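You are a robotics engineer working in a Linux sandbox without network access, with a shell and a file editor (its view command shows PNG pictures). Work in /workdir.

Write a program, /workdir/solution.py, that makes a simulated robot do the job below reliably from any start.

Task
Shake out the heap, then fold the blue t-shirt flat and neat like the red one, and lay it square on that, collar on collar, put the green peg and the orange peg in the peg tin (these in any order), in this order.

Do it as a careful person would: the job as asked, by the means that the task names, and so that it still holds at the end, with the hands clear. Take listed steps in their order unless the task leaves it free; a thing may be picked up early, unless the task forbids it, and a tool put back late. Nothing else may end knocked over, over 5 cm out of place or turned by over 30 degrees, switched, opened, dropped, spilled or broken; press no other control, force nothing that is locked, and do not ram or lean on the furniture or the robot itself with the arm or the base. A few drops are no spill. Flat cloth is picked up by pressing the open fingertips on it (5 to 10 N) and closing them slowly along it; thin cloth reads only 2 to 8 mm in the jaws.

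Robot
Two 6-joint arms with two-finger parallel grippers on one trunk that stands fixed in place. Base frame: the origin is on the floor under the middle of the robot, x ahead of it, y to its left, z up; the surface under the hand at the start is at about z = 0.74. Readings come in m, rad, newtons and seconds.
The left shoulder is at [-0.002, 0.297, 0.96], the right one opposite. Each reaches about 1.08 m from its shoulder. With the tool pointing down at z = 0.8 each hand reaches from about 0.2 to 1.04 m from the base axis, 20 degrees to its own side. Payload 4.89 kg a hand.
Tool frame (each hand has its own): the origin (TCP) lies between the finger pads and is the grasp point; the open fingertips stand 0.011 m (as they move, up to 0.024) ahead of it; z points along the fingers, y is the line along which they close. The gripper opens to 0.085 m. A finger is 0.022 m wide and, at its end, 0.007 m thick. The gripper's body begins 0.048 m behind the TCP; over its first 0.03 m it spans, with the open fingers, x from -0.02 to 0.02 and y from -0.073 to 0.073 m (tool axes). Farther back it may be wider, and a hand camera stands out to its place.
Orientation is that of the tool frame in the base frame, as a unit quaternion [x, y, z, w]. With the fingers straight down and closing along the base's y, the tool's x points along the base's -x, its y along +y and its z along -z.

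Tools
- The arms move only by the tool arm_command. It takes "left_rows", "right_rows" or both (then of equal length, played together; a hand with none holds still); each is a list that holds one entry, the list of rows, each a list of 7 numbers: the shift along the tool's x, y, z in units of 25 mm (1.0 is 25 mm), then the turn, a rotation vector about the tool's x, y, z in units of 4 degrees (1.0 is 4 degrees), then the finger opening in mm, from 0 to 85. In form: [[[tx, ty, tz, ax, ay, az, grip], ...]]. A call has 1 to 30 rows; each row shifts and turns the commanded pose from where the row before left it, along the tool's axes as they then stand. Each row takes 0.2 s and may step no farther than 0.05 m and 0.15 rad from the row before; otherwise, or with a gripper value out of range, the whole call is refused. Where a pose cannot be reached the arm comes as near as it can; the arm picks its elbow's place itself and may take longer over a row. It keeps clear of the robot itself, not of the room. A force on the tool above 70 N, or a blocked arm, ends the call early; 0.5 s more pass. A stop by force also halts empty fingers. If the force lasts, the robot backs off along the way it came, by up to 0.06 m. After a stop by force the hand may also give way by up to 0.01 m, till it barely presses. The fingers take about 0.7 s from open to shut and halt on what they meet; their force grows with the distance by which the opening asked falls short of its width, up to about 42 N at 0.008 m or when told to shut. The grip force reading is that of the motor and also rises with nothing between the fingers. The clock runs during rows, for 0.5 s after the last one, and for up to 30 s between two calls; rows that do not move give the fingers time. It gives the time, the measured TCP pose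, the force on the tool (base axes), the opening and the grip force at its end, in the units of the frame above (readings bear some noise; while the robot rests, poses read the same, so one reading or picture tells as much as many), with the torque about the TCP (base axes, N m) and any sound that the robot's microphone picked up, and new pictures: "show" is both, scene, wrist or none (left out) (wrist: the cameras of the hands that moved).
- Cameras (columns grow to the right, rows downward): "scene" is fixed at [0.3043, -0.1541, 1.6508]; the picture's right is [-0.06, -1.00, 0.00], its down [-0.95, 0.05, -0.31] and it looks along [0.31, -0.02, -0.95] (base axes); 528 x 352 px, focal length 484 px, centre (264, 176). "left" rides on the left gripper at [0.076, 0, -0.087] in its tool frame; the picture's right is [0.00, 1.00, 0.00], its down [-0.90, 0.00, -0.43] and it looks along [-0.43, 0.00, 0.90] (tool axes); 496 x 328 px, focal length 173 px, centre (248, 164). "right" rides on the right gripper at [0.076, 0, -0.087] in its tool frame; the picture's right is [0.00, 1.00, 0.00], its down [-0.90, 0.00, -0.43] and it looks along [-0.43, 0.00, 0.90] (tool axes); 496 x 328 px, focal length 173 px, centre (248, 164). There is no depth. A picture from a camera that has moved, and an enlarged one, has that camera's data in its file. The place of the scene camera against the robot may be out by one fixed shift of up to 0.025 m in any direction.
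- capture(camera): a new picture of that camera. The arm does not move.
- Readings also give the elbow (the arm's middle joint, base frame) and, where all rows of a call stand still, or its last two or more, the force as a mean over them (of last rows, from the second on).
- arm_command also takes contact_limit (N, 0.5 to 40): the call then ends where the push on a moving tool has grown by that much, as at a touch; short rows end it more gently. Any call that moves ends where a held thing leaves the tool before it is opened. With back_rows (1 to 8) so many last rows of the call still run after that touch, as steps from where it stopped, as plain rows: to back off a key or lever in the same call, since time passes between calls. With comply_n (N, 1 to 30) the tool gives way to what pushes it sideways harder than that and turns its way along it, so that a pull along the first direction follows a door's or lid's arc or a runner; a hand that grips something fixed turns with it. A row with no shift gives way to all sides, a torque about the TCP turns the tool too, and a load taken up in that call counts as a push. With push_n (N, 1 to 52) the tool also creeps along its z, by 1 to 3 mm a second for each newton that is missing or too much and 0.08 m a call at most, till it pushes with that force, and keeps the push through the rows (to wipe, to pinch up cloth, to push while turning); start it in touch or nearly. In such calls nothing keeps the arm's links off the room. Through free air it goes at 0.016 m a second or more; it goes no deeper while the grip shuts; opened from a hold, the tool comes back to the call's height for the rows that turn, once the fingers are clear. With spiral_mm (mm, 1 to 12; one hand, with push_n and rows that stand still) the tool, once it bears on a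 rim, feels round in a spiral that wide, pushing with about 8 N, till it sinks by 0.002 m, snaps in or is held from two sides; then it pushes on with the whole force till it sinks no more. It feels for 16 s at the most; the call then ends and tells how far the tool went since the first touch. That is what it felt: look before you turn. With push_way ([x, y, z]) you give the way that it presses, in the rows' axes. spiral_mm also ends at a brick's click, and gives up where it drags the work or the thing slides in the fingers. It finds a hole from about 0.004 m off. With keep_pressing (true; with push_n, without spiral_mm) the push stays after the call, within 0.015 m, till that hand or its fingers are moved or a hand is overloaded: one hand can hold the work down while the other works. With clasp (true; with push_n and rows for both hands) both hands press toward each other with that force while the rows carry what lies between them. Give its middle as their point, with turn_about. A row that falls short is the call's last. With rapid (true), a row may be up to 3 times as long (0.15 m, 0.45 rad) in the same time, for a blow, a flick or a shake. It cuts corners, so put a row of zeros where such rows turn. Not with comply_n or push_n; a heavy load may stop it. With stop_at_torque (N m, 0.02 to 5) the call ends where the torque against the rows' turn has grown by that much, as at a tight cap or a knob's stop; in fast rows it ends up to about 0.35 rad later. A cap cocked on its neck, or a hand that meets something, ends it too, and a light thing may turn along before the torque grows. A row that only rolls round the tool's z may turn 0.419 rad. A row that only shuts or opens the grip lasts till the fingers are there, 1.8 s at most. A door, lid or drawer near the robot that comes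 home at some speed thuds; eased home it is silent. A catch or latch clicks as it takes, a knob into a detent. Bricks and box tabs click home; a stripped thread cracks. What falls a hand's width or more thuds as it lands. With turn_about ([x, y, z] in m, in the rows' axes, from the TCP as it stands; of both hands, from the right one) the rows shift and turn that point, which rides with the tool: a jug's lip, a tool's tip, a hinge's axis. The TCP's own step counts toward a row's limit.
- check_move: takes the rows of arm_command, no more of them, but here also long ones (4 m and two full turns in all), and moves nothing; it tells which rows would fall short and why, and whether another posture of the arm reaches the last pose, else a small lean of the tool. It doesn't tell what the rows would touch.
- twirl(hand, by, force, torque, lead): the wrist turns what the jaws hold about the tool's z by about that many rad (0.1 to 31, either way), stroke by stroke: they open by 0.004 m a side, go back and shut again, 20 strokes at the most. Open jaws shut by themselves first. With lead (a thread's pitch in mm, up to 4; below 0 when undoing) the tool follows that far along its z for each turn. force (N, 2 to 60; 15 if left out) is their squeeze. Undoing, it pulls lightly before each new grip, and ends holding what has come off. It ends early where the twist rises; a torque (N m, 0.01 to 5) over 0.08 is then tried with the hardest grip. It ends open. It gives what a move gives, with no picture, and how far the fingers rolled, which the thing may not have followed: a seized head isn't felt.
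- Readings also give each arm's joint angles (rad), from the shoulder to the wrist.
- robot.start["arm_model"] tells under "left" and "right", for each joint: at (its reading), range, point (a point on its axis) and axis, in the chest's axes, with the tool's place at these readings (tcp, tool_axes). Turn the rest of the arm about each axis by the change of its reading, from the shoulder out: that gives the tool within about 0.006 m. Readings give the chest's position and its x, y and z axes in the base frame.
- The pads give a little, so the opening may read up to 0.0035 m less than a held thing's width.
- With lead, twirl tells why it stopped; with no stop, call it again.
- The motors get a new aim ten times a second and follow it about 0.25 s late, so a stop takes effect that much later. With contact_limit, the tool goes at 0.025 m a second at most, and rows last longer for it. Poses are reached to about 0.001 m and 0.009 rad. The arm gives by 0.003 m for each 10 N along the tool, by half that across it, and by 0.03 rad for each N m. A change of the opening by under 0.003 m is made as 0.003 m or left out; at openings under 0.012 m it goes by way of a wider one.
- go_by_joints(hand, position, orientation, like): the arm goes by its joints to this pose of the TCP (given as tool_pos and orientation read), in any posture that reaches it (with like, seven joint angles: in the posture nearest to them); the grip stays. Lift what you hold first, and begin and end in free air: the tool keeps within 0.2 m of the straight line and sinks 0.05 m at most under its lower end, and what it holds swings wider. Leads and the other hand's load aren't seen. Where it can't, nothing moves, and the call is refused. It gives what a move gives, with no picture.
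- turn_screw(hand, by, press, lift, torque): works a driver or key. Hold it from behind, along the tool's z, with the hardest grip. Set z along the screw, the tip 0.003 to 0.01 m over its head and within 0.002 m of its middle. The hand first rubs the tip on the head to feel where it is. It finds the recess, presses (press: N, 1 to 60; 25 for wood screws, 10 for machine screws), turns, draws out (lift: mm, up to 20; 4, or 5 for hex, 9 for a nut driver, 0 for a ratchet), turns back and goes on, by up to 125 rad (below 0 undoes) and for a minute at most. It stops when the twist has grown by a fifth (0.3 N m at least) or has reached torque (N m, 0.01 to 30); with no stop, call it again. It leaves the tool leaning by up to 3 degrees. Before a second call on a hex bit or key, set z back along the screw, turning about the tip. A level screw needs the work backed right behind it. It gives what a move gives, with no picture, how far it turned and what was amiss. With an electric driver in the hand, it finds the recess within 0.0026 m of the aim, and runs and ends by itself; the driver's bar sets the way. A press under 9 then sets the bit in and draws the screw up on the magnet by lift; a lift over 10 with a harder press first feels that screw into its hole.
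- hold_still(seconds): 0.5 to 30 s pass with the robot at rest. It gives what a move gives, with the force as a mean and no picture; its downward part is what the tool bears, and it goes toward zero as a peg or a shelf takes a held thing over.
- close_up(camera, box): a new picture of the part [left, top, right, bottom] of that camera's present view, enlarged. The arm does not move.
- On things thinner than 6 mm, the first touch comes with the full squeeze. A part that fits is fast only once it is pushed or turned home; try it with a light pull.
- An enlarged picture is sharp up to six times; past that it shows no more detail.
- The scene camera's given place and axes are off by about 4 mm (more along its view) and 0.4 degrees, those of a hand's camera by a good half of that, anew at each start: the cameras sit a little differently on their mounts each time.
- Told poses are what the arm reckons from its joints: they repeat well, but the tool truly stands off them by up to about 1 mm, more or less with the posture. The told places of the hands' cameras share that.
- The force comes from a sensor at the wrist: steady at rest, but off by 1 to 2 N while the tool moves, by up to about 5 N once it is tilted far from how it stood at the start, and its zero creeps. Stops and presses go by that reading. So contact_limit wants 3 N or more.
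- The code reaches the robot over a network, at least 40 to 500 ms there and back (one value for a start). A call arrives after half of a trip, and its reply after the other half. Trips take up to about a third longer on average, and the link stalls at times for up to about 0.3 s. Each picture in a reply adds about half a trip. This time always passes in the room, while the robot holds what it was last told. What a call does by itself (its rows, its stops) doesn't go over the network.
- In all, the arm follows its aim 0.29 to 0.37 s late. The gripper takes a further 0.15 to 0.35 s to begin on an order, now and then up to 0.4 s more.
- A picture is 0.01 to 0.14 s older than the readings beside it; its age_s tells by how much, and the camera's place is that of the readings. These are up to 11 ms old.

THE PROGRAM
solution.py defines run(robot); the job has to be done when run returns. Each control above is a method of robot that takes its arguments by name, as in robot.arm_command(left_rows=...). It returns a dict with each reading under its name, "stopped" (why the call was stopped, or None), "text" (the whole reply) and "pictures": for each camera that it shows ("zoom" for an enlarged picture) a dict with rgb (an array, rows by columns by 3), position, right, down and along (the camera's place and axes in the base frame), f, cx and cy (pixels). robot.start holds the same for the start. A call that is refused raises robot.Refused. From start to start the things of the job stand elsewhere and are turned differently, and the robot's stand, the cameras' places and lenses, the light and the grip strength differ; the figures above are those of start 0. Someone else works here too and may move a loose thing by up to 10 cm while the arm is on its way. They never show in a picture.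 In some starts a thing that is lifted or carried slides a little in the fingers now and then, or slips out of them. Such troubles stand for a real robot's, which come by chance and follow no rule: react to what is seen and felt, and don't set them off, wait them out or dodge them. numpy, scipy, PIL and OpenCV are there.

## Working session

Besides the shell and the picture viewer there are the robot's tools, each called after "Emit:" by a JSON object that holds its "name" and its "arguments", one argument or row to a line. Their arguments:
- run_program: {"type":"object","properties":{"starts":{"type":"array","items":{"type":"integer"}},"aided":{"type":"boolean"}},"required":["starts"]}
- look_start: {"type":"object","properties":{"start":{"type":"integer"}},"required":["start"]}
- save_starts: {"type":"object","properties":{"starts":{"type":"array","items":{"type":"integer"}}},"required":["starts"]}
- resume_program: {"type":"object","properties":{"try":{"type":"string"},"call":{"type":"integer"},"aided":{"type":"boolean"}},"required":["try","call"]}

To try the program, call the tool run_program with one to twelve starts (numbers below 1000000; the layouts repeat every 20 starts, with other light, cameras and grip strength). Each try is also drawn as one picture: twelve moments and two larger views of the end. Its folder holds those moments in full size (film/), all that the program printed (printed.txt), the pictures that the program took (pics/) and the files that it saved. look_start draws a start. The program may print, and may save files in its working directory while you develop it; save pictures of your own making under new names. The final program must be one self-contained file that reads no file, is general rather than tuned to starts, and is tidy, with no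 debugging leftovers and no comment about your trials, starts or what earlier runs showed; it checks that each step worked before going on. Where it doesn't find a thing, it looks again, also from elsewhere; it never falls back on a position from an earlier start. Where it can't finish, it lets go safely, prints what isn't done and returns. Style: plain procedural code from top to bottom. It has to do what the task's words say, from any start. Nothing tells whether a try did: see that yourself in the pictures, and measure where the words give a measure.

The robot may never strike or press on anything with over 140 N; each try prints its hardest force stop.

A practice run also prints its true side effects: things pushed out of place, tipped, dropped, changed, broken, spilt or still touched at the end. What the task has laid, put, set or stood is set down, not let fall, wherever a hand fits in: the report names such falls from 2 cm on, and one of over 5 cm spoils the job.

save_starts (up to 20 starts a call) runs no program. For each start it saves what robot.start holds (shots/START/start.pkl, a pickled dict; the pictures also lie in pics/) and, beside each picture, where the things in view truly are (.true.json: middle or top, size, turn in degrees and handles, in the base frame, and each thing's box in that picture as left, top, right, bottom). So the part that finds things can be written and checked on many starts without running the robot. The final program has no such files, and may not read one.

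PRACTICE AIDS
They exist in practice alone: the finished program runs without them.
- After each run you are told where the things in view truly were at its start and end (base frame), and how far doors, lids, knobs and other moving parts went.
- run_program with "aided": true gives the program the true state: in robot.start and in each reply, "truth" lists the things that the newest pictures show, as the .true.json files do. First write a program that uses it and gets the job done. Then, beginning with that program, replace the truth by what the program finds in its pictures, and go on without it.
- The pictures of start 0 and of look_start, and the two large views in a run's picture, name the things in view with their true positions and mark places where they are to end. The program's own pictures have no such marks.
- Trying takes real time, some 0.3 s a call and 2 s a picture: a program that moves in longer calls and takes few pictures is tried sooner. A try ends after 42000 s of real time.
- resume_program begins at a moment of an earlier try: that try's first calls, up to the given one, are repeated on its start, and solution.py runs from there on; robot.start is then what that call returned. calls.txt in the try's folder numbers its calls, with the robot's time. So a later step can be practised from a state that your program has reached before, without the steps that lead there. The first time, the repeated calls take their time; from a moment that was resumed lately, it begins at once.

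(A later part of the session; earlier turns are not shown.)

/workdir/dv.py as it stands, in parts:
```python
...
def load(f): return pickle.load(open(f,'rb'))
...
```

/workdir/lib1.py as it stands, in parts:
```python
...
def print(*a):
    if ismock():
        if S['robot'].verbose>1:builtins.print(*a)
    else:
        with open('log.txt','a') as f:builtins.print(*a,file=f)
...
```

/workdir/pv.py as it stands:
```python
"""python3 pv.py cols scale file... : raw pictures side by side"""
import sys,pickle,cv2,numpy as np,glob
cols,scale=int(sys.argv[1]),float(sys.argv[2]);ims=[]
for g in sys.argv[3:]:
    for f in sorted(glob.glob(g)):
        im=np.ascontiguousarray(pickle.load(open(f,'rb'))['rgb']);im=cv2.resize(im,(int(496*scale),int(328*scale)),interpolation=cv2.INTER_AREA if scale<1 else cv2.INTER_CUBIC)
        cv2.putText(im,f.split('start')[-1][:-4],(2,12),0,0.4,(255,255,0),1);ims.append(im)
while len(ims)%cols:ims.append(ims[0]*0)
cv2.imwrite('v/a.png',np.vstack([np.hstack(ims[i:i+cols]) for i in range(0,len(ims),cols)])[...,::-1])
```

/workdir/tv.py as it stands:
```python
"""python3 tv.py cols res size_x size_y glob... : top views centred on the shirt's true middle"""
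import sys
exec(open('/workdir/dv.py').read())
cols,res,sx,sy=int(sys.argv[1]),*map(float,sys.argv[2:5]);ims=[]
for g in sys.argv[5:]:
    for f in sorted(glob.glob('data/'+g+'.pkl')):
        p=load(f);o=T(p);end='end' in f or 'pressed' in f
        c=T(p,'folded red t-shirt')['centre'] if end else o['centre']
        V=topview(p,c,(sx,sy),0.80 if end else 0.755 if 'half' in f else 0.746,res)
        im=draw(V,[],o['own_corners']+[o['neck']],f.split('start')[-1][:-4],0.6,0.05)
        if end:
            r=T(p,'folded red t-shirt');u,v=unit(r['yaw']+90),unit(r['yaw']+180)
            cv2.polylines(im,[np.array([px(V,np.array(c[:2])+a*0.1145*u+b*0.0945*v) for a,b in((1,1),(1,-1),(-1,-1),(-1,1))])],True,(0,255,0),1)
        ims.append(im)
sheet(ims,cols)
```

View /workdir/v/b.png

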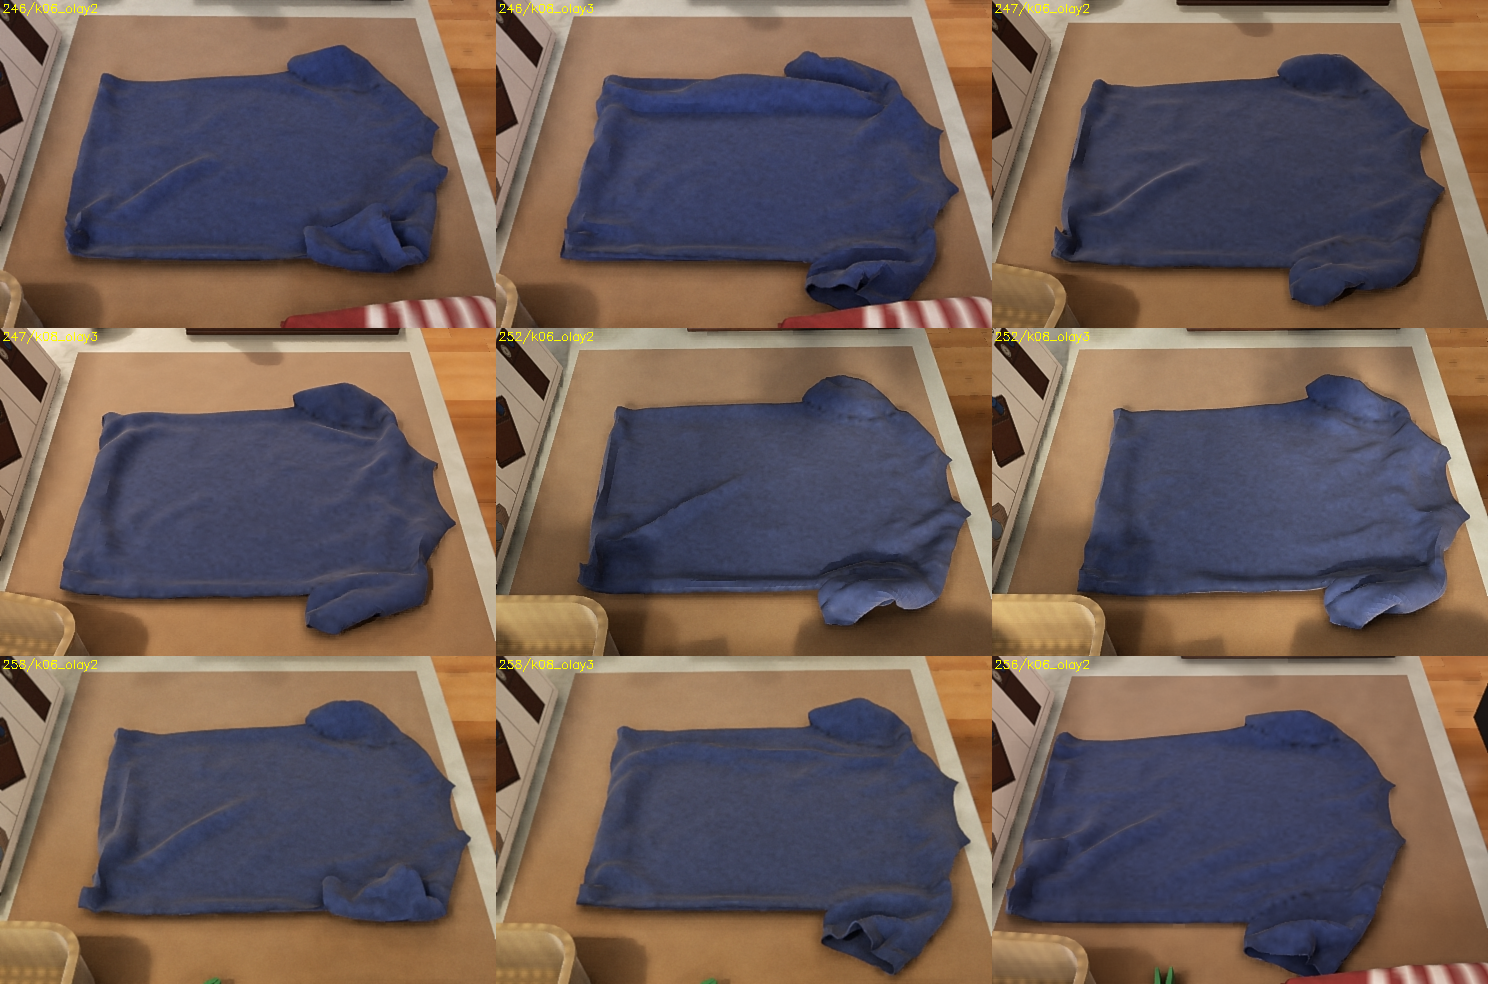

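View /workdir/v/a.png

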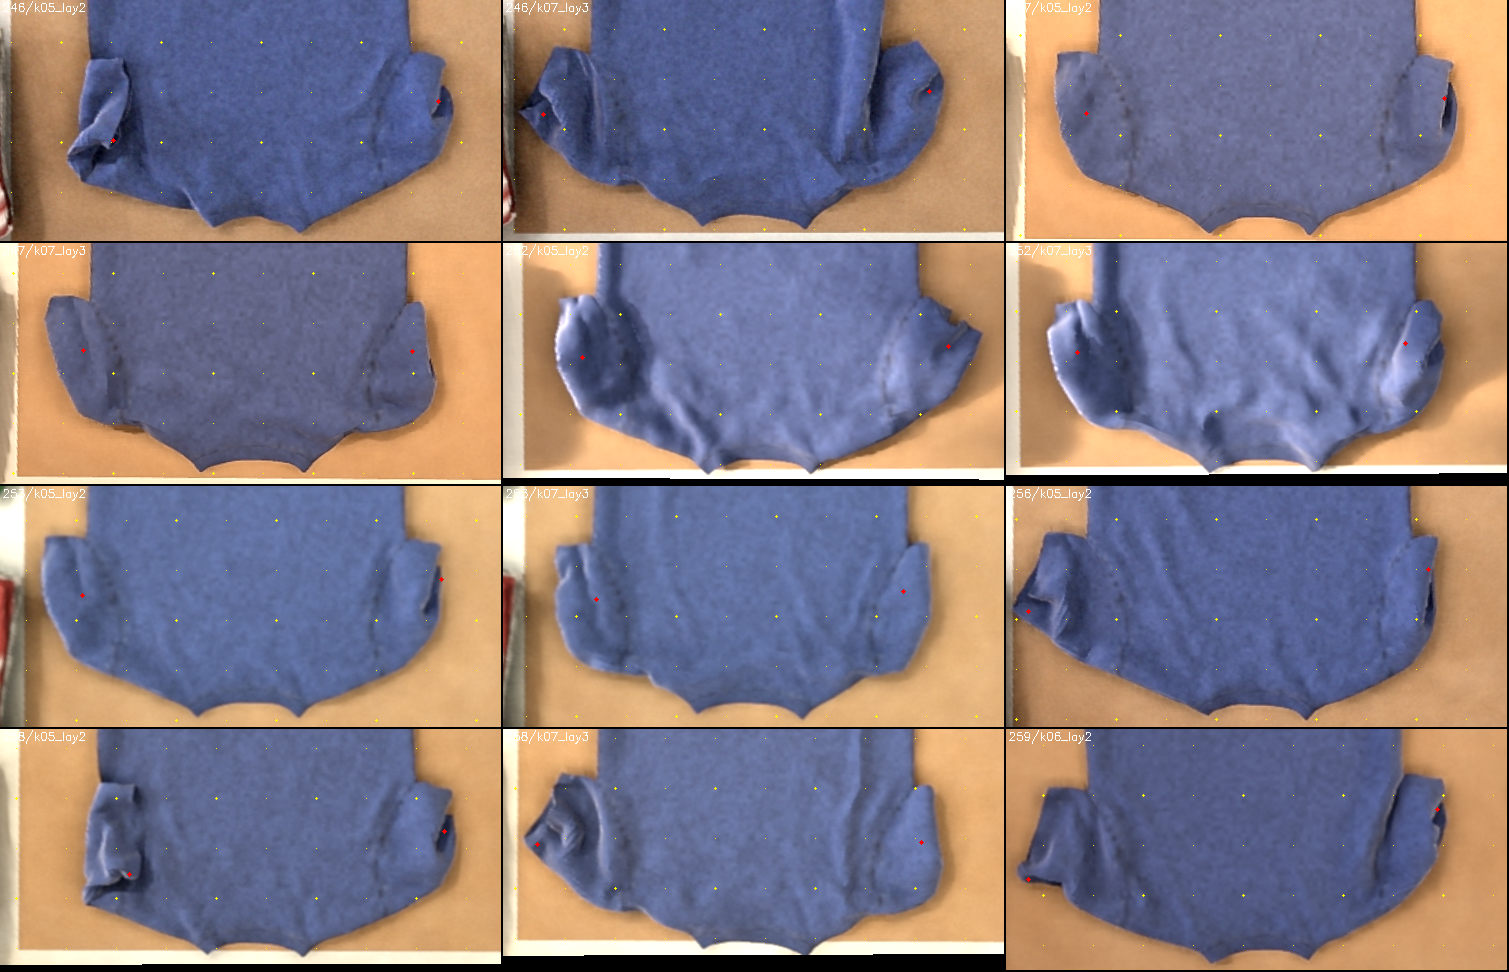

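```bash
cd /workdir; python3 pv.py 4 0.75 'data/009_start24[056]/k*_scoop.pkl' 'data/009_start256/k*_scoop.pkl' 'data/009_start24[056]/k*_hang.pkl' 'data/009_start256/k*_hang.pkl' 'data/009_start24[056]/k*_placed.pkl' 'data/009_start256/k*_placed.pkl'; for s in 240 245 246 256 253; do echo == $s; tail -16 data/009_start$s/log.txt | grep -E '^[0-9]+ (approach|scoop|lift|place|release|pinch|half|drag)|MISS' | cut -c1-130; done; grep -B3 -A3 MISS data/009_start253/log.txt | cut -c1-150;  grep -A12 ' side' data/009_start257/log.txt | cut -c1-150; ls runs
```

```text
== 240
65 pinch t=216.7 l:[ 0.377 -0.381  0.77 ] F[ 1 -1  7] o=3.2 r:[ 0.39  -0.515  0.769] F[1 2 6] o=3.2  
66 drag t=218.2 l:[ 0.344 -0.386  0.806] F[0 0 0] o=3.2 r:[ 0.355 -0.52   0.806] F[ 0  1 -1] o=3.2  
67 half t=221.8 l:[ 0.693 -0.314  0.782] F[0 0 3] o=3.2 r:[ 0.724 -0.457  0.784] F[-1  1  1] o=3.2  
68 release t=224.8 l:[ 0.707 -0.314  0.85 ] F[1 0 0] o=30.0 r:[ 0.738 -0.457  0.853] F[0 1 0] o=30.0  
72 approach t=233.7 l:[ 0.548 -0.365  0.781] F[ 1  0 -1] o=70.0 r:[ 0.568 -0.483  0.78 ] F[ 1  0 -1] o=70.4  
73 scoop t=237.0 l:[ 0.55  -0.36   0.775] F[0 0 0] o=3.6 r:[ 0.571 -0.484  0.774] F[1 0 0] o=7.1  
74 lift t=240.5 l:[ 0.691 -0.345  1.032] F[1 0 0] o=3.6 r:[ 0.711 -0.456  1.032] F[0 1 0] o=6.9  
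75 place t=247.1 l:[0.354 0.048 0.818] F[2 0 0] o=3.2 r:[ 0.356 -0.062  0.819] F[1 0 0] o=6.9  
76 release t=250.0 l:[0.32  0.048 0.908] F[ 1  1 -1] o=48.4 r:[ 0.321 -0.062  0.908] F[ 1  0 -1] o=48.4  
== 245
59 drag t=174.7 l:[ 0.313 -0.312  0.804] F[1 0 0] o=2.0 r:[ 0.32  -0.439  0.806] F[ 0  0 -1] o=3.2  
60 half t=178.3 l:[ 0.691 -0.244  0.782] F[ 0 -1  1] o=2.0 r:[ 0.719 -0.377  0.782] F[0 1 0] o=3.2  
61 release t=181.3 l:[ 0.706 -0.243  0.851] F[0 0 0] o=30.0 r:[ 0.734 -0.377  0.85 ] F[0 0 0] o=30.0  
65 approach t=190.4 r:[ 0.531 -0.371  0.779] F[ 1 -2  0] o=69.9  
66 scoop t=193.6 r:[ 0.534 -0.37   0.774] F[ 0 -2  2] o=8.8  
67 lift t=196.1 r:[ 0.675 -0.348  1.032] F[-1  0 -1] o=8.1  
69 place t=205.4 r:[0.308 0.008 0.819] F[ 2 -2  1] o=7.5  
70 release t=208.0 r:[0.273 0.011 0.909] F[ 1 -2 -1] o=47.6  
== 246
60 pinch t=195.0 l:[ 0.325 -0.218  0.769] F[ 2 -2  8] o=5.3 r:[ 0.326 -0.344  0.77 ] F[-1  0  7] o=5.5  
61 drag t=197.3 l:[ 0.299 -0.218  0.804] F[ 1 -1 -4] o=4.4 r:[ 0.301 -0.344  0.807] F[0 0 0] o=2.8  
62 half t=201.2 l:[ 0.703 -0.216  0.782] F[ 0 -1 -2] o=4.4 r:[ 0.708 -0.344  0.782] F[0 0 3] o=2.8  
63 release t=204.3 l:[ 0.717 -0.216  0.851] F[ 2  0 -3] o=30.4 r:[ 0.723 -0.344  0.852] F[0 0 1] o=29.9  
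67 approach t=214.7 l:[ 0.526 -0.224  0.775] F[ 0 -2 -3] o=60.5 r:[ 0.525 -0.345  0.774] F[0 0 1] o=60.0  
68 scoop t=228.5 l:[ 0.531 -0.223  0.775] F[-1 -2 -2] o=7.1 r:[ 0.531 -0.347  0.775] F[-1  0  5] o=8.7  
69 lift t=231.6 l:[ 0.667 -0.231  1.031] F[ 1 -1 -3] o=6.9 r:[ 0.668 -0.343  1.03 ] F[0 0 0] o=8.5  
70 place t=237.7 l:[0.302 0.079 0.819] F[ 0 -2 -1] o=6.9 r:[ 0.317 -0.033  0.821] F[1 0 2] o=8.5  
71 release t=241.2 l:[0.268 0.074 0.905] F[-1 -2 -3] o=48.3 r:[ 0.282 -0.037  0.906] F[0 0 0] o=48.3  
== 256
54 release t=180.0 l:[ 0.713 -0.27   0.871] F[ 0 -1  0] o=30.3 r:[ 0.724 -0.4    0.836] F[0 0 0] o=29.9  
58 approach t=189.9 r:[ 0.504 -0.339  0.777] F[-1  0 -1] o=70.4  
59 scoop t=193.2 r:[ 0.504 -0.339  0.772] F[-1  0  0] o=4.1  
60 lift t=195.9 r:[ 0.646 -0.336  1.032] F[-1  0 -1] o=3.7  
62 place t=205.7 r:[ 0.25  -0.012  0.819] F[ 0  0 -1] o=3.7  
63 release t=208.7 r:[ 0.215 -0.016  0.909] F[-1  0 -1] o=47.9  
== 253
65 drag t=206.7 l:[ 0.295 -0.309  0.806] F[2 0 0] o=36.5 r:[ 0.297 -0.443  0.806] F[ 0 -2  1] o=35.8  
66 half t=210.6 l:[ 0.703 -0.313  0.783] F[ 2  0 -1] o=0.0 r:[ 0.707 -0.456  0.78 ] F[ 0 -2  2] o=0.0  
67 release t=213.9 l:[ 0.718 -0.313  0.853] F[ 2 -1 -1] o=30.1 r:[ 0.72  -0.455  0.851] F[ 0 -2  1] o=30.1  
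71 approach t=223.6 l:[ 0.44  -0.311  0.784] F[ 1 -1  0] o=70.1 r:[ 0.448 -0.432  0.771] F[-2 -1  6] o=71.0  
72 scoop t=227.0 l:[ 0.444 -0.307  0.774] F[ 1 -1 -1] o=0.0 r:[ 0.447 -0.433  0.774] F[-1  0  7] o=3.5  
73 lift t=229.9 l:[ 0.583 -0.32   1.032] F[ 1  0 -1] o=0.0 r:[ 0.582 -0.431  1.03 ] F[ 0 -1  0] o=3.5  
74 place t=236.0 l:[0.231 0.007 0.817] F[ 1 -1 -1] o=0.0 r:[ 0.224 -0.107  0.819] F[ 0 -1  1] o=3.5  
75 release t=239.2 l:[0.194 0.008 0.905] F[ 2 -2 -2] o=48.0 r:[ 0.189 -0.105  0.909] F[-1 -2  1] o=48.0  
 [ 0.087  0.088  0.087  0.088  0.089  0.088  0.088  0.083]] -0.012708564645805756 0.42057466206808153
59 approach t=176.0 l:[ 0.32  -0.307  0.776] F[ 2 -1  0] o=35.8 r:[ 0.322 -0.447  0.776] F[ 0 -2  2] o=36.5  
60 pinch t=186.8 l:[ 0.32  -0.312  0.769] F[1 1 6] o=2.6 r:[ 0.322 -0.443  0.768] F[ 0 -1  6] o=0.0  
MISSED
61 reopen t=190.1 l:[ 0.32  -0.312  0.767] F[ 2 -1  5] o=36.8 r:[ 0.322 -0.443  0.767] F[ 0 -2  3] o=35.8  
62 approach t=192.1 l:[ 0.321 -0.306  0.773] F[ 1 -1  0] o=36.5 r:[ 0.322 -0.448  0.775] F[ 0 -2  2] o=35.8  
63 pinch t=201.6 l:[ 0.322 -0.31   0.77 ] F[ 4 -1  8] o=3.2 r:[ 0.322 -0.444  0.768] F[-1 -2 10] o=0.0  
MISSED
64 reopen t=205.0 l:[ 0.321 -0.31   0.768] F[ 2 -1  6] o=36.8 r:[ 0.322 -0.444  0.767] F[ 0 -2  2] o=35.8  
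65 drag t=206.7 l:[ 0.295 -0.309  0.806] F[2 0 0] o=36.5 r:[ 0.297 -0.443  0.806] F[ 0 -2  1] o=35.8  
66 half t=210.6 l:[ 0.703 -0.313  0.783] F[ 2  0 -1] o=0.0 r:[ 0.707 -0.456  0.78 ] F[ 0 -2  2] o=0.0  
    side [ 0.703 -0.257  0.441 -0.287  0.532 -0.494  0.733 -0.549] neck [0.555, -0.429, 0.742] 0.59 0.78
22 approach t=72.4 l:[ 0.68  -0.279  0.772] F[0 0 2] o=36.3 r:[ 0.46  -0.302  0.771] F[0 0 1] o=36.3  
23 pinch t=79.1 l:[ 0.683 -0.279  0.768] F[-1  1  6] o=3.6 r:[ 0.462 -0.302  0.769] F[1 1 8] o=2.7  
24 lift t=83.0 l:[ 0.373 -0.287  1.237] F[0 0 0] o=3.3 r:[ 0.373 -0.54   1.239] F[1 1 0] o=2.7  
25 shake t=84.5 l:[ 0.373 -0.287  1.237] F[0 0 0] o=3.3 r:[ 0.373 -0.541  1.238] F[1 1 0] o=2.7  
26 lay2 t=88.9 l:[ 0.742 -0.286  0.775] F[-1  0  2] o=3.3 r:[ 0.745 -0.542  0.776] F[0 1 1] o=2.7  
27 release t=91.8 l:[ 0.752 -0.287  0.854] F[-1  1  0] o=30.3 r:[ 0.755 -0.543  0.856] F[1 0 0] o=29.7  
28 look t=95.5 r:[ 0.651 -0.46   1.151] F[0 1 0] o=85.2 l:[0.591 0.039 0.969] F[-1  1  1] o=36.3  
    lay2 [ 0.739 -0.275  0.703 -0.524  0.505 -0.646  0.505 -0.269] neck [0.38, -0.455, 0.742] 0.72 0.78
31 approach t=100.4 l:[ 0.466 -0.319  0.773] F[-1  1  1] o=36.3 r:[ 0.45  -0.558  0.768] F[1 0 1] o=36.0  
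32 pinch t=115.7 l:[ 0.467 -0.321  0.767] F[0 1 5] o=2.7 r:[ 0.451 -0.559  0.766] F[ 0  0 10] o=6.3  
33 lift t=119.9 l:[ 0.714 -0.302  1.205] F[-2  1  2] o=2.7 r:[ 0.712 -0.537  1.206] F[0 0 0] o=3.3  
34 shake t=122.3 l:[ 0.716 -0.301  1.203] F[-1  1  2] o=2.7 r:[ 0.713 -0.538  1.206] F[0 0 0] o=3.3  
002_start0
003_start1
003_start10
003_start11
003_start3
006_start10
006_start110
006_start130
006_start150
006_start170
006_start190
006_start210
006_start23
006_start30
006_start50
006_start70
006_start90
007_start0
008_start220
008_start226
008_start229
008_start233
008_start235
008_start237
009_start240
009_start245
009_start246
009_start247
009_start249
009_start252
009_start253
009_start255
009_start256
009_start257
009_start258
009_start259
```

View /workdir/v/a.png

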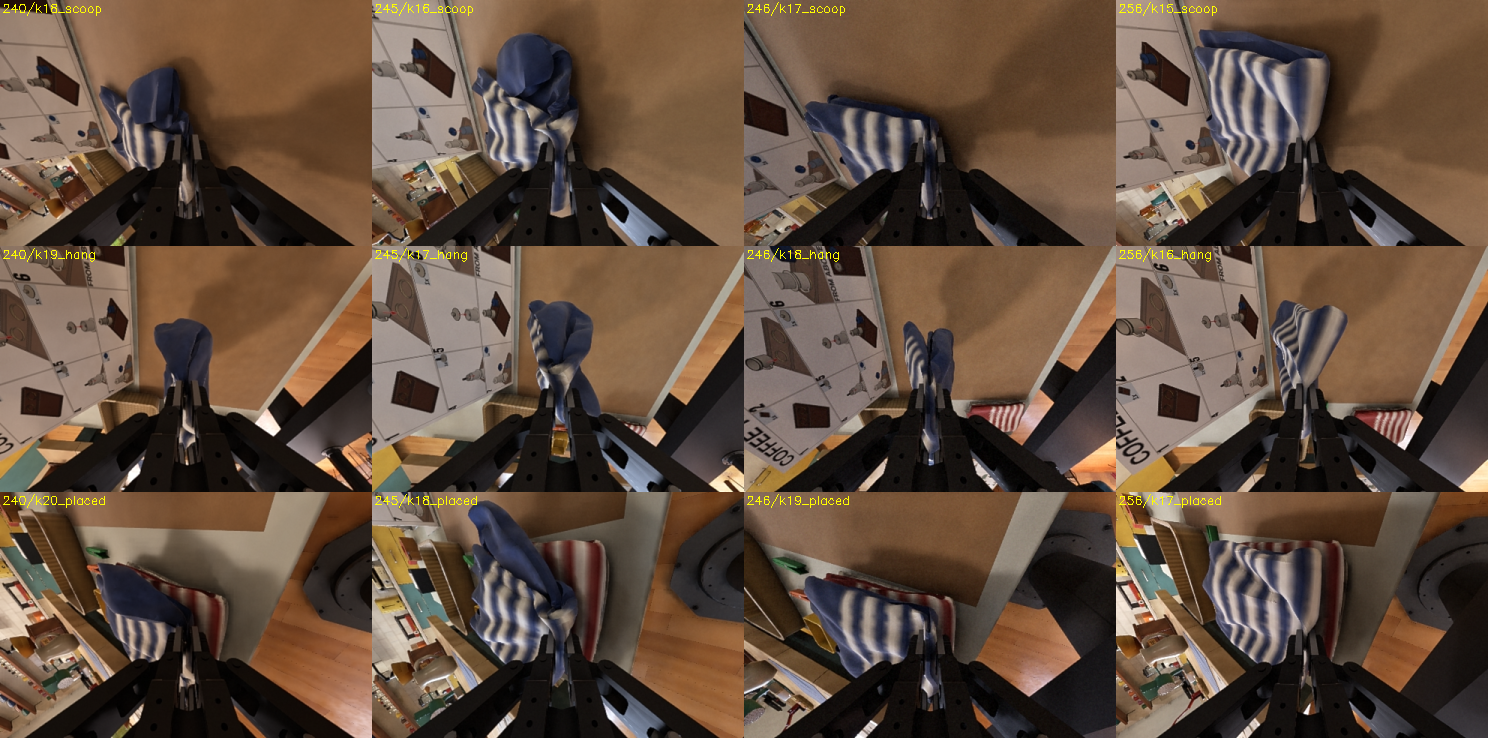

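```bash
cd /workdir; python3 tv.py 6 0.0012 0.28 0.28 '009*/k*_heap'; cp v/a.png v/b.png; python3 tv.py 4 0.0016 0.42 0.6 '009_start24[679]/k*_lay1' '009_start25[23568]/k*_lay1'
```

```text
(no output)
```

View /workdir/v/b.png

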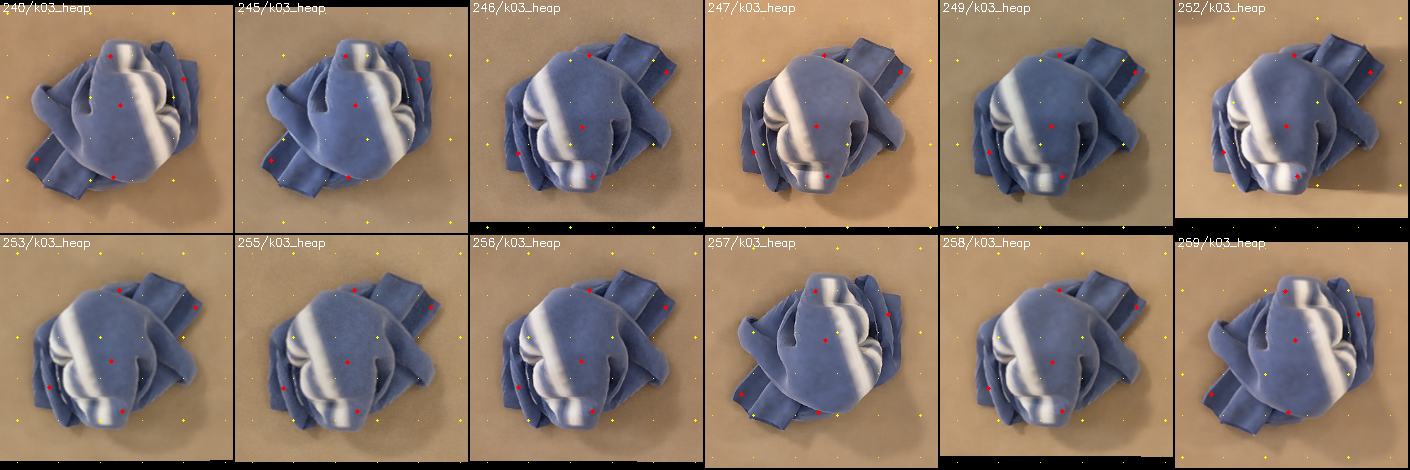

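View /workdir/v/a.png

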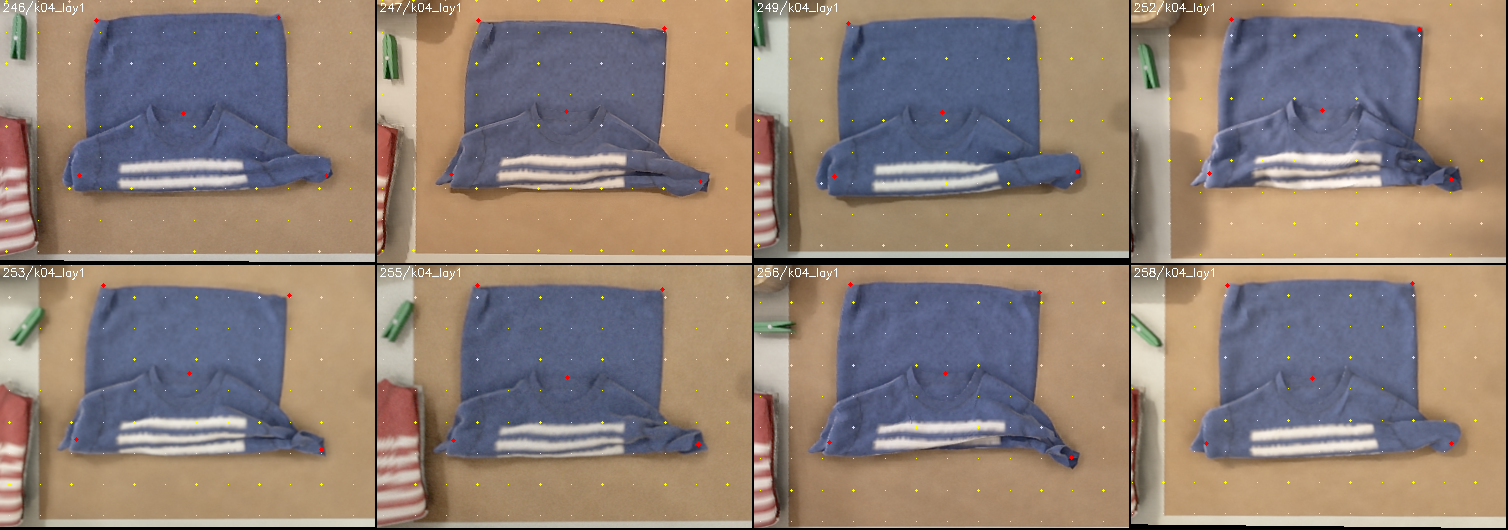

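```bash
cd /workdir; ls runs/009_start249 runs/009_start249/film runs/009_start255/film runs/009_start258/film runs/009_start246/film runs/009_start247/film | head -90; for s in 249 255 246 247 252 256; do grep -E '^[0-9]+ (lift|shake|lay2)' data/009_start$s/log.txt | cut -c1-22 | tr '\n' ' '; echo; done
```

```text
runs/009_start246/film:
00_0s.png
01_19s.png
02_41s.png
03_53s.png
04_76s.png
05_101s.png
06_123s.png
07_146s.png
08_173s.png
09_197s.png
10_232s.png
11_253s.png

runs/009_start247/film:
00_0s.png
01_25s.png
02_45s.png
03_58s.png
04_79s.png
05_100s.png
06_118s.png
07_143s.png
08_174s.png
09_199s.png
10_230s.png
11_256s.png

runs/009_start249:
calls.txt
film
film.png
k01_mat.pkl
k02_pile.pkl
k03_heap.pkl
k04_lay1.pkl
k05_lay2.pkl
k06_olay2.pkl
k07_pull.pkl
k08_opull.pkl
k09_folds.pkl
k10_foldh.pkl
k11_ofoldh.pkl
k12_foldh.pkl
k13_folds.pkl
k14_ofolds.pkl
log.txt
pics
printed.txt
solution.py

runs/009_start249/film:
00_0s.png
01_15s.png
02_30s.png
03_38s.png
04_53s.png
05_66s.png
06_84s.png
07_98s.png
08_114s.png
09_121s.png
10_139s.png
11_149s.png

runs/009_start255/film:
00_0s.png
01_14s.png
02_29s.png
03_39s.png
04_62s.png
05_79s.png
06_92s.png
07_102s.png
08_117s.png
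09_125s.png
10_144s.png
11_154s.png

runs/009_start258/film:
00_0s.png
01_26s.png
02_40s.png
03_67s.png
04_85s.png
05_100s.png
06_124s.png
07_139s.png
08_172s.png
09_205s.png
9 lift t=27.8 l:[ 0.58 10 shake t=30.1 l:[ 0. 17 lift t=56.9 l:[ 0.3 18 shake t=59.3 l:[ 0. 19 lay2 t=63.1 l:[ 0.7 
9 lift t=22.5 l:[ 0.53 10 shake t=24.8 l:[ 0. 17 lift t=55.4 l:[ 0.3 18 shake t=56.9 l:[ 0. 19 lay2 t=61.6 l:[ 0.7 
9 lift t=31.7 l:[ 0.59 10 shake t=33.7 l:[ 0. 17 lift t=66.5 l:[ 0.3 18 shake t=68.4 l:[ 0. 19 lay2 t=72.7 l:[ 0.7 26 lift t=98.8 l:[ 0.6 27 shake t=100.7 l:[ 0 69 lift t=231.6 l:[ 0. 
9 lift t=28.4 l:[ 0.58 10 shake t=30.6 l:[ 0. 17 lift t=58.3 l:[ 0.3 18 shake t=60.3 l:[ 0. 19 lay2 t=64.8 l:[ 0.7 26 lift t=86.7 l:[ 0.6 27 shake t=88.6 l:[ 0. 69 lift t=205.5 r:[ 0. 
9 lift t=29.4 l:[ 0.64 10 shake t=31.1 l:[ 0. 17 lift t=58.9 l:[ 0.3 18 shake t=60.6 l:[ 0. 19 lay2 t=65.0 l:[ 0.7 26 lift t=85.2 l:[ 0.7 27 shake t=87.1 l:[ 0. 69 lift t=235.2 l:[ 0. 
9 lift t=28.4 l:[ 0.54 10 shake t=30.8 l:[ 0. 17 lift t=62.2 l:[ 0.3 18 shake t=64.1 l:[ 0. 19 lay2 t=68.4 l:[ 0.7 60 lift t=195.9 r:[ 0. 
```

```bash
cd /workdir; python3 -c "
import cv2,numpy as np
fs=['009_start258/film/03_67s.png','009_start255/film/04_62s.png','009_start247/film/03_58s.png','009_start258/film/05_100s.png','009_start246/film/05_101s.png','009_start249/film/02_30s.png']
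ims=[cv2.imread('runs/'+f) for f in fs];print(ims[0].shape)
ims=[cv2.resize(i,(520,int(520*i.shape[0]/i.shape[1]))) for i in ims]
cv2.imwrite('v/a.png',np.vstack([np.hstack(ims[:3]),np.hstack(ims[3:])]))"
```

```text
(400, 640, 3)
```

View /workdir/v/a.png

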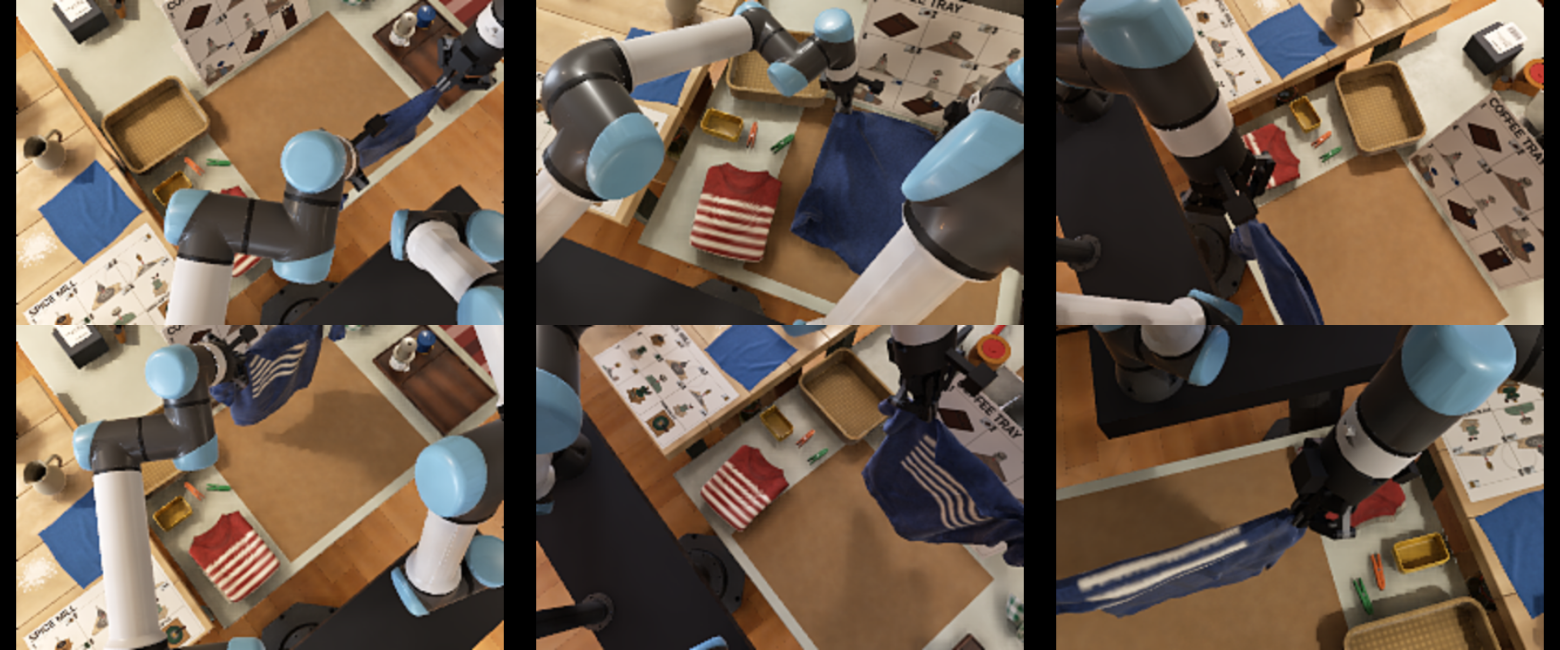

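```bash
cd /workdir; cat mock.py; echo ------; cat x2.py; echo ------; cat stash.sh; ls data/008_start220; ls shots/0 shots/0/pics; python3 -c "
import json;d=json.load(open('shots/0/pics/000_scene.true.json'));print(d if not isinstance(d,dict) else d.keys());
for o in (d['things'] if isinstance(d,dict) else d): print(str(o)[:230])" | head -20
```

```text
"""kinematic stand-in for the robot: checks rows, reach, joint limits, rough clearances"""
import numpy as np,pickle,json,copy
from scipy.spatial.transform import Rotation as Rot
class Arm:
    def __init__(s,m):
        k=[0,1,3,4,5,6];s.k=k
        s.q0=np.array(m['at'])[k];s.P=np.array(m['point'])[k]+[0,0,0.96];s.A=np.array(m['axis'])[k];s.A/=np.linalg.norm(s.A,axis=1)[:,None]
        s.rng=np.array(m['range'])[k];s.tcp=np.array(m['tcp'])+[0,0,0.96];s.R0=Rot.from_matrix(np.array(m['tool_axes']).T).as_matrix();s.q=s.q0.copy()
    def fk(s,q):
        R=np.eye(3);t=np.zeros(3);Ps=[];As=[]
        for i in range(6):
            Ps.append(R@s.P[i]+t);As.append(R@s.A[i])
            a=s.A[i];th=q[i]-s.q0[i];K=np.array([[0,-a[2],a[1]],[a[2],0,-a[0]],[-a[1],a[0],0]])
            Q=np.eye(3)+np.sin(th)*K+(1-np.cos(th))*K@K
            t=t+R@(s.P[i]-Q@s.P[i]);R=R@Q
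        return R@s.tcp+t,R@s.R0,np.array(Ps),np.array(As)
    def ik(s,p,R,q=None,it=40):
        q=(s.q if q is None else q).copy();R=R.as_matrix()
        for _ in range(it):
            t,Q,Ps,As=s.fk(q)
            e=np.r_[p-t,0.3*Rot.from_matrix(R@Q.T).as_rotvec()]
            if np.linalg.norm(e)<1e-5:break
            J=np.r_[np.cross(As,t-Ps).T,0.3*As.T]
            d=J.T@np.linalg.solve(J@J.T+2e-4*np.eye(6),e);d*=min(1,0.3/max(1e-9,abs(d).max()))
            q=np.clip(q+d,s.rng[:,0],s.rng[:,1])
        return q,np.linalg.norm(e)
def segdist(a,b,c,d):
    t=np.linspace(0,1,12)[:,None];A=a+(b-a)*t;B=c+(d-c)*t
    return np.linalg.norm(A[:,None]-B[None],axis=2).min()
class Mock:
    class Refused(Exception):pass
    def __init__(s,k=0,start=None,verbose=True):
        s.start=start or pickle.load(open(f'/workdir/shots/{k}/start.pkl','rb'))
        s.truth=[o for c in('scene','left','right') for o in json.load(open(f'/workdir/shots/{k}/pics/000_{c}.true.json'))['things'] if 'centre' in o]
        s.start['truth']=s.truth
        s.arm={h:Arm(s.start['arm_model'][h]) for h in('left','right')}
        s.pose={h:(np.array(s.start[h+'_tool_pos']),Rot.from_quat(s.start[h+'_orientation'])) for h in s.arm}
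        s.g={h:85. for h in s.arm};s.t=0;s.n=0;s.warn=[];s.verbose=verbose
    def w(s,m):
        if (s.n,m[:14]) not in [(a,b[:14]) for a,b in s.warn]:
            s.warn.append((s.n,m))
            if s.verbose and len(s.warn)<=6:print('   !!! call',s.n,m)
    def reply(s,cams=()):
        r={'stopped':None,'text':'','time_s':s.t,'truth':s.truth,'pictures':{c:s.picture(c) for c in cams}}
        for h in s.arm:
            r[h+'_tool_pos']=list(s.pose[h][0]);r[h+'_orientation']=list(s.pose[h][1].as_quat());r[h+'_ft_force']=[0,0,0];r[h+'_mean force']=[0,0,0];r[h+'_opening']=max(s.g[h],4)/1000;r[h+'_gripper_force']=40
            r[h+'_joint angles']=list(np.insert(s.arm[h].q,2,0));r[h+'_moment']=[0,0,0]
        return r
    def picture(s,c): return s.start['pictures'][c]
    def links(s,h):
        t,Q,P,A=s.arm[h].fk(s.arm[h].q)
        fl=t-0.142*Q[:,2]
        return [(P[1],P[2],0.06),(P[2],P[3],0.05),(P[3],P[4],0.055),(P[4],P[5],0.055),(P[5],t-0.06*Q[:,2],0.045),(t-0.06*Q[:,2],t+0.01*Q[:,2],0.02),(t+Q@[0.076,0,-0.087],t+Q@[0.076,0,-0.11],0.022),(t+Q@[0,-0.045,-0.06],t+Q@[0,0.045,-0.06],0.022)]
    def check(s):
        L,R=s.links('left'),s.links('right')
        d=min(segdist(a,b,c,e)-r1-r2 for a,b,r1 in L[1:] for c,e,r2 in R[1:])
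        if d<0.015:s.w(f'arms near each other {d:.3f}')
        for h in s.arm:
            t,Q,P,A=s.arm[h].fk(s.arm[h].q);w=t-0.265*Q[:,2]
            if np.linalg.norm(w[:2]-P[0][:2])<0.275 and t[2]<1.0:s.w(f'{h} meets own base {t.round(3)}')
        tin=np.array(next(o for o in s.truth if o['name']=='peg tin' and 'centre' in o)['centre']);o=np.round((tin[:2]-[0.655,0.035])/0.05)*0.05
        for h,K in(('left',L),('right',R)):
            for j,(a,b,r) in enumerate(K):
                for p in a+(b-a)*np.linspace(0,1,8)[:,None]:
                    x,y=p[:2]-o;z=p[2]-r
                    if j!=5 and x>0.3 and z<0.742:s.w(f'{h} link{j} table {z:.3f}')
                    if y+r>0.14 and x>0.3 and z<0.845:s.w(f'{h} link{j} side table {p}')
                    if -0.66-r<y<-0.22+r and z<1.01 and x+r>0.84+max(0,p[2]-0.74)*0.6:s.w(f'{h} link{j} leaflet {p}')
                    if y-r<-0.77 and x>0.5-r and z<0.88:s.w(f'{h} link{j} tray {p}')
                    if x+r>0.72 and -0.19-r<y<0.12+r and z<0.8 and j not in(4,5):s.w(f'{h} link{j} basket {p}')
    def arm_command(s,left_rows=None,right_rows=None,show='none',rapid=False,**kw):
        s.n+=1
        rows={h:r[0] for h,r in(('left',left_rows),('right',right_rows)) if r is not None}
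        json.dumps([rows,kw])
        n={len(r) for r in rows.values()};assert len(n)==1;n=n.pop();assert 1<=n<=30,n
        f=3 if rapid else 1
        for i in range(n):
            for h,R in rows.items():
                r=np.array(R[i]);t=r[:3]*0.025;a=np.radians(r[3:6]*4)
                assert np.linalg.norm(t)<=0.05*f+1e-9,(h,i,t)
                assert np.linalg.norm(a)<=0.15*f+1e-9 or (np.linalg.norm(a[:2])<1e-9 and np.linalg.norm(t)<1e-9 and abs(a[2])<=0.419),(h,i,a)
                assert 0<=r[6]<=85
                p,Q=s.pose[h];p=p+Q.apply(t);Q=Q*Rot.from_rotvec(a);s.pose[h]=(p,Q);s.g[h]=r[6]
                q,e=s.arm[h].ik(p,Q)
                if e>0.02:q=s.arm[h].q
                if e>0.001:s.w(f'{h} short of pose {p.round(3)} by {e:.3f} q={q.round(2)}')
                elif abs(q-s.arm[h].q).max()>0.45*f:s.w(f'{h} fast joint {(q-s.arm[h].q).round(2)} q={q.round(2)}')
                elif abs(np.sin(q[4]))<0.2:s.w(f'{h} wrist singular q={q.round(2)}')
                s.arm[h].q=q
            if i%2==0 or i==n-1:s.check()
        s.t+=0.2*n+0.8
        return s.reply({'both':['scene',*rows],'scene':['scene'],'wrist':list(rows)}.get(show,[]))
    def capture(s,camera): s.n+=1;s.t+=0.3;return s.reply([camera])
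    def close_up(s,camera,box):
        s.n+=1;s.t+=0.3;r=s.reply([camera]);r['pictures']={'zoom':r['pictures'][camera]};return r
    def hold_still(s,seconds): s.n+=1;s.t+=seconds+0.3;return s.reply()
if __name__=='__main__':
    import sys,importlib
    for k in map(int,sys.argv[1:]):
        print('=====',k);import solution;importlib.reload(solution);m=Mock(k);solution.run(m);print('time',m.t,'calls',m.n)
------
def run(robot):
    init(robot)
    try:print('slot',slot())
    except Exception as e:print('slot',repr(e))
    photo('right',(0.53,-0.37),(0.7,0.9),tag='mat',height=0.55,other={'left':[((0.5,0.35,1.1),down(0),85)]})
    c=truth()['centre'];photo('right',c,(0.3,0.3),tag='heap',height=0.4)
    photo('right',(0.5,0.0),(0.55,0.5),tag='side')
    photo('right',truth('folded red t-shirt')['centre'],(0.3,0.3),z=0.78,tag='pile')
    for k,name in enumerate(('green peg','orange peg')):
        o=truth(name);photo('right',(o['centre'][0],o['centre'][1]+0.05),(0.2,0.3),tag='pegs')
        o=truth(name);t=truth('peg tin');a=(o['yaw']+90)%180-90;c=np.array(o['centre'])
        z=TABLE+0.007+tip(16)
        move({'right':[((c[0],c[1],0.86),down(a),34),((c[0],c[1],z+0.01),),((c[0],c[1],z),)]},tag='down')
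        play({'right':wig('right',[13]*6)},'grip',show='wrist');print(S['r']['right_gripper_force'])
        q=np.array(t['centre'][:2])+[0.011*(1-2*k),0]
        move({'right':[((c[0],c[1],0.84),),((q[0],q[1],0.84),down(90))]},tag='carry',show='wrist');keep(S['r']['pictures']['right'],'held')
        move({'right':[((q[0],q[1],z+0.008+0.01*k),)]},step=0.02,tag='lower')
        play({'right':wig('right',[22]*5)},'open')
        go('right',(q[0],q[1],0.86),step=0.025)
    photo('right',(t['centre'][0],t['centre'][1]-0.05),(0.2,0.3),tag='tin')
------
for d in runs/$1_start*; do n=$(basename $d); mkdir -p data/$n; cp $d/*.pkl $d/log.txt data/$n/ 2>/dev/null; done
k01_mat.pkl
k02_heap.pkl
k03_side.pkl
k04_pile.pkl
k05_pegs.pkl
k06_held.pkl
k07_pegs.pkl
k08_held.pkl
k09_tin.pkl
log.txt
shots/0:
pics
start.pkl

shots/0/pics:
000_left.json
000_left.png
000_left.true.json
000_right.json
000_right.png
000_right.true.json
000_scene.json
000_scene.png
000_scene.true.json
dict_keys(['time_s', 'things'])
{'name': 'blue t-shirt', 'centre': [0.577, -0.431, 0.773], 'corners': [[0.494, -0.347, 0.75], [0.561, -0.527, 0.748], [0.666, -0.485, 0.755], [0.599, -0.33, 0.742]], 'top_z': 0.85, 'own_corners': [[0.649, -0.424, 0.741], [0.59, -0
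{'name': 'green peg', 'centre': [0.656, -0.099, 0.748], 'size': [0.072, 0.016, 0.016], 'yaw': -2.0, 'tilt': 0, 'foot_top_z': [0.74, 0.756], 'box': [221, 135, 229, 171]}
{'name': 'peg tin', 'top': [0.655, 0.035, 0.744], 'size': [0.094, 0.054], 'yaw': -90.0}
{'name': 'orange peg', 'centre': [0.691, -0.059, 0.748], 'size': [0.072, 0.016, 0.016], 'yaw': 5.0, 'tilt': 0, 'foot_top_z': [0.74, 0.756], 'box': [200, 121, 211, 156]}
{'name': 'folded red t-shirt', 'centre': [0.456, -0.006, 0.771], 'size': [0.189, 0.229, 0.021], 'yaw': -89.0, 'tilt': 0, 'foot_top_z': [0.761, 0.782], 'box': [128, 194, 227, 316]}
{'name': 'peg tin', 'centre': [0.655, 0.035, 0.757], 'size': [0.1, 0.06, 0.035], 'yaw': -90.0, 'tilt': 0, 'foot_top_z': [0.74, 0.775], 'box': [130, 137, 184, 173]}
{'name': 'folded cream t-shirt', 'centre': [0.466, -0.002, 0.75], 'size': [0.189, 0.229, 0.021], 'yaw': -91.0, 'tilt': 0, 'foot_top_z': [0.738, 0.762], 'box': [128, 197, 168, 310]}
{'name': 'blue rag', 'centre': [0.717, 0.242, 0.841], 'corners': [[0.611, 0.328, 0.841], [0.633, 0.132, 0.841], [0.83, 0.153, 0.841], [0.808, 0.349, 0.841]], 'top_z': 0.843, 'own_corners': [[0.83, 0.153, 0.841], [0.808, 0.349, 0.8
{'name': 'spice mill leaflet', 'centre': [0.47, 0.325, 0.84], 'size': [0.37, 0.264, 0.001], 'yaw': -90.0, 'tilt': 0, 'foot_top_z': [0.84, 0.841], 'box': [0, 171, 88, 328]}
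{'name': 'wicker basket', 'centre': [0.86, -0.04, 0.77], 'size': [0.26, 0.2, 0.06], 'yaw': -90.0, 'tilt': 0, 'foot_top_z': [0.74, 0.8], 'box': [124, 8, 258, 110]}
{'name': 'bean jug', 'centre': [0.904, 0.228, 0.896], 'size': [0.109, 0.08, 0.111], 'yaw': -70.0, 'tilt': 0, 'foot_top_z': [0.84, 0.951]}
{'name': 'filter lid', 'centre': [0.62, -0.813, 0.855], 'size': [0.05, 0.05, 0.025], 'yaw': -90.0, 'tilt': 0, 'foot_top_z': [0.843, 0.868]}
```

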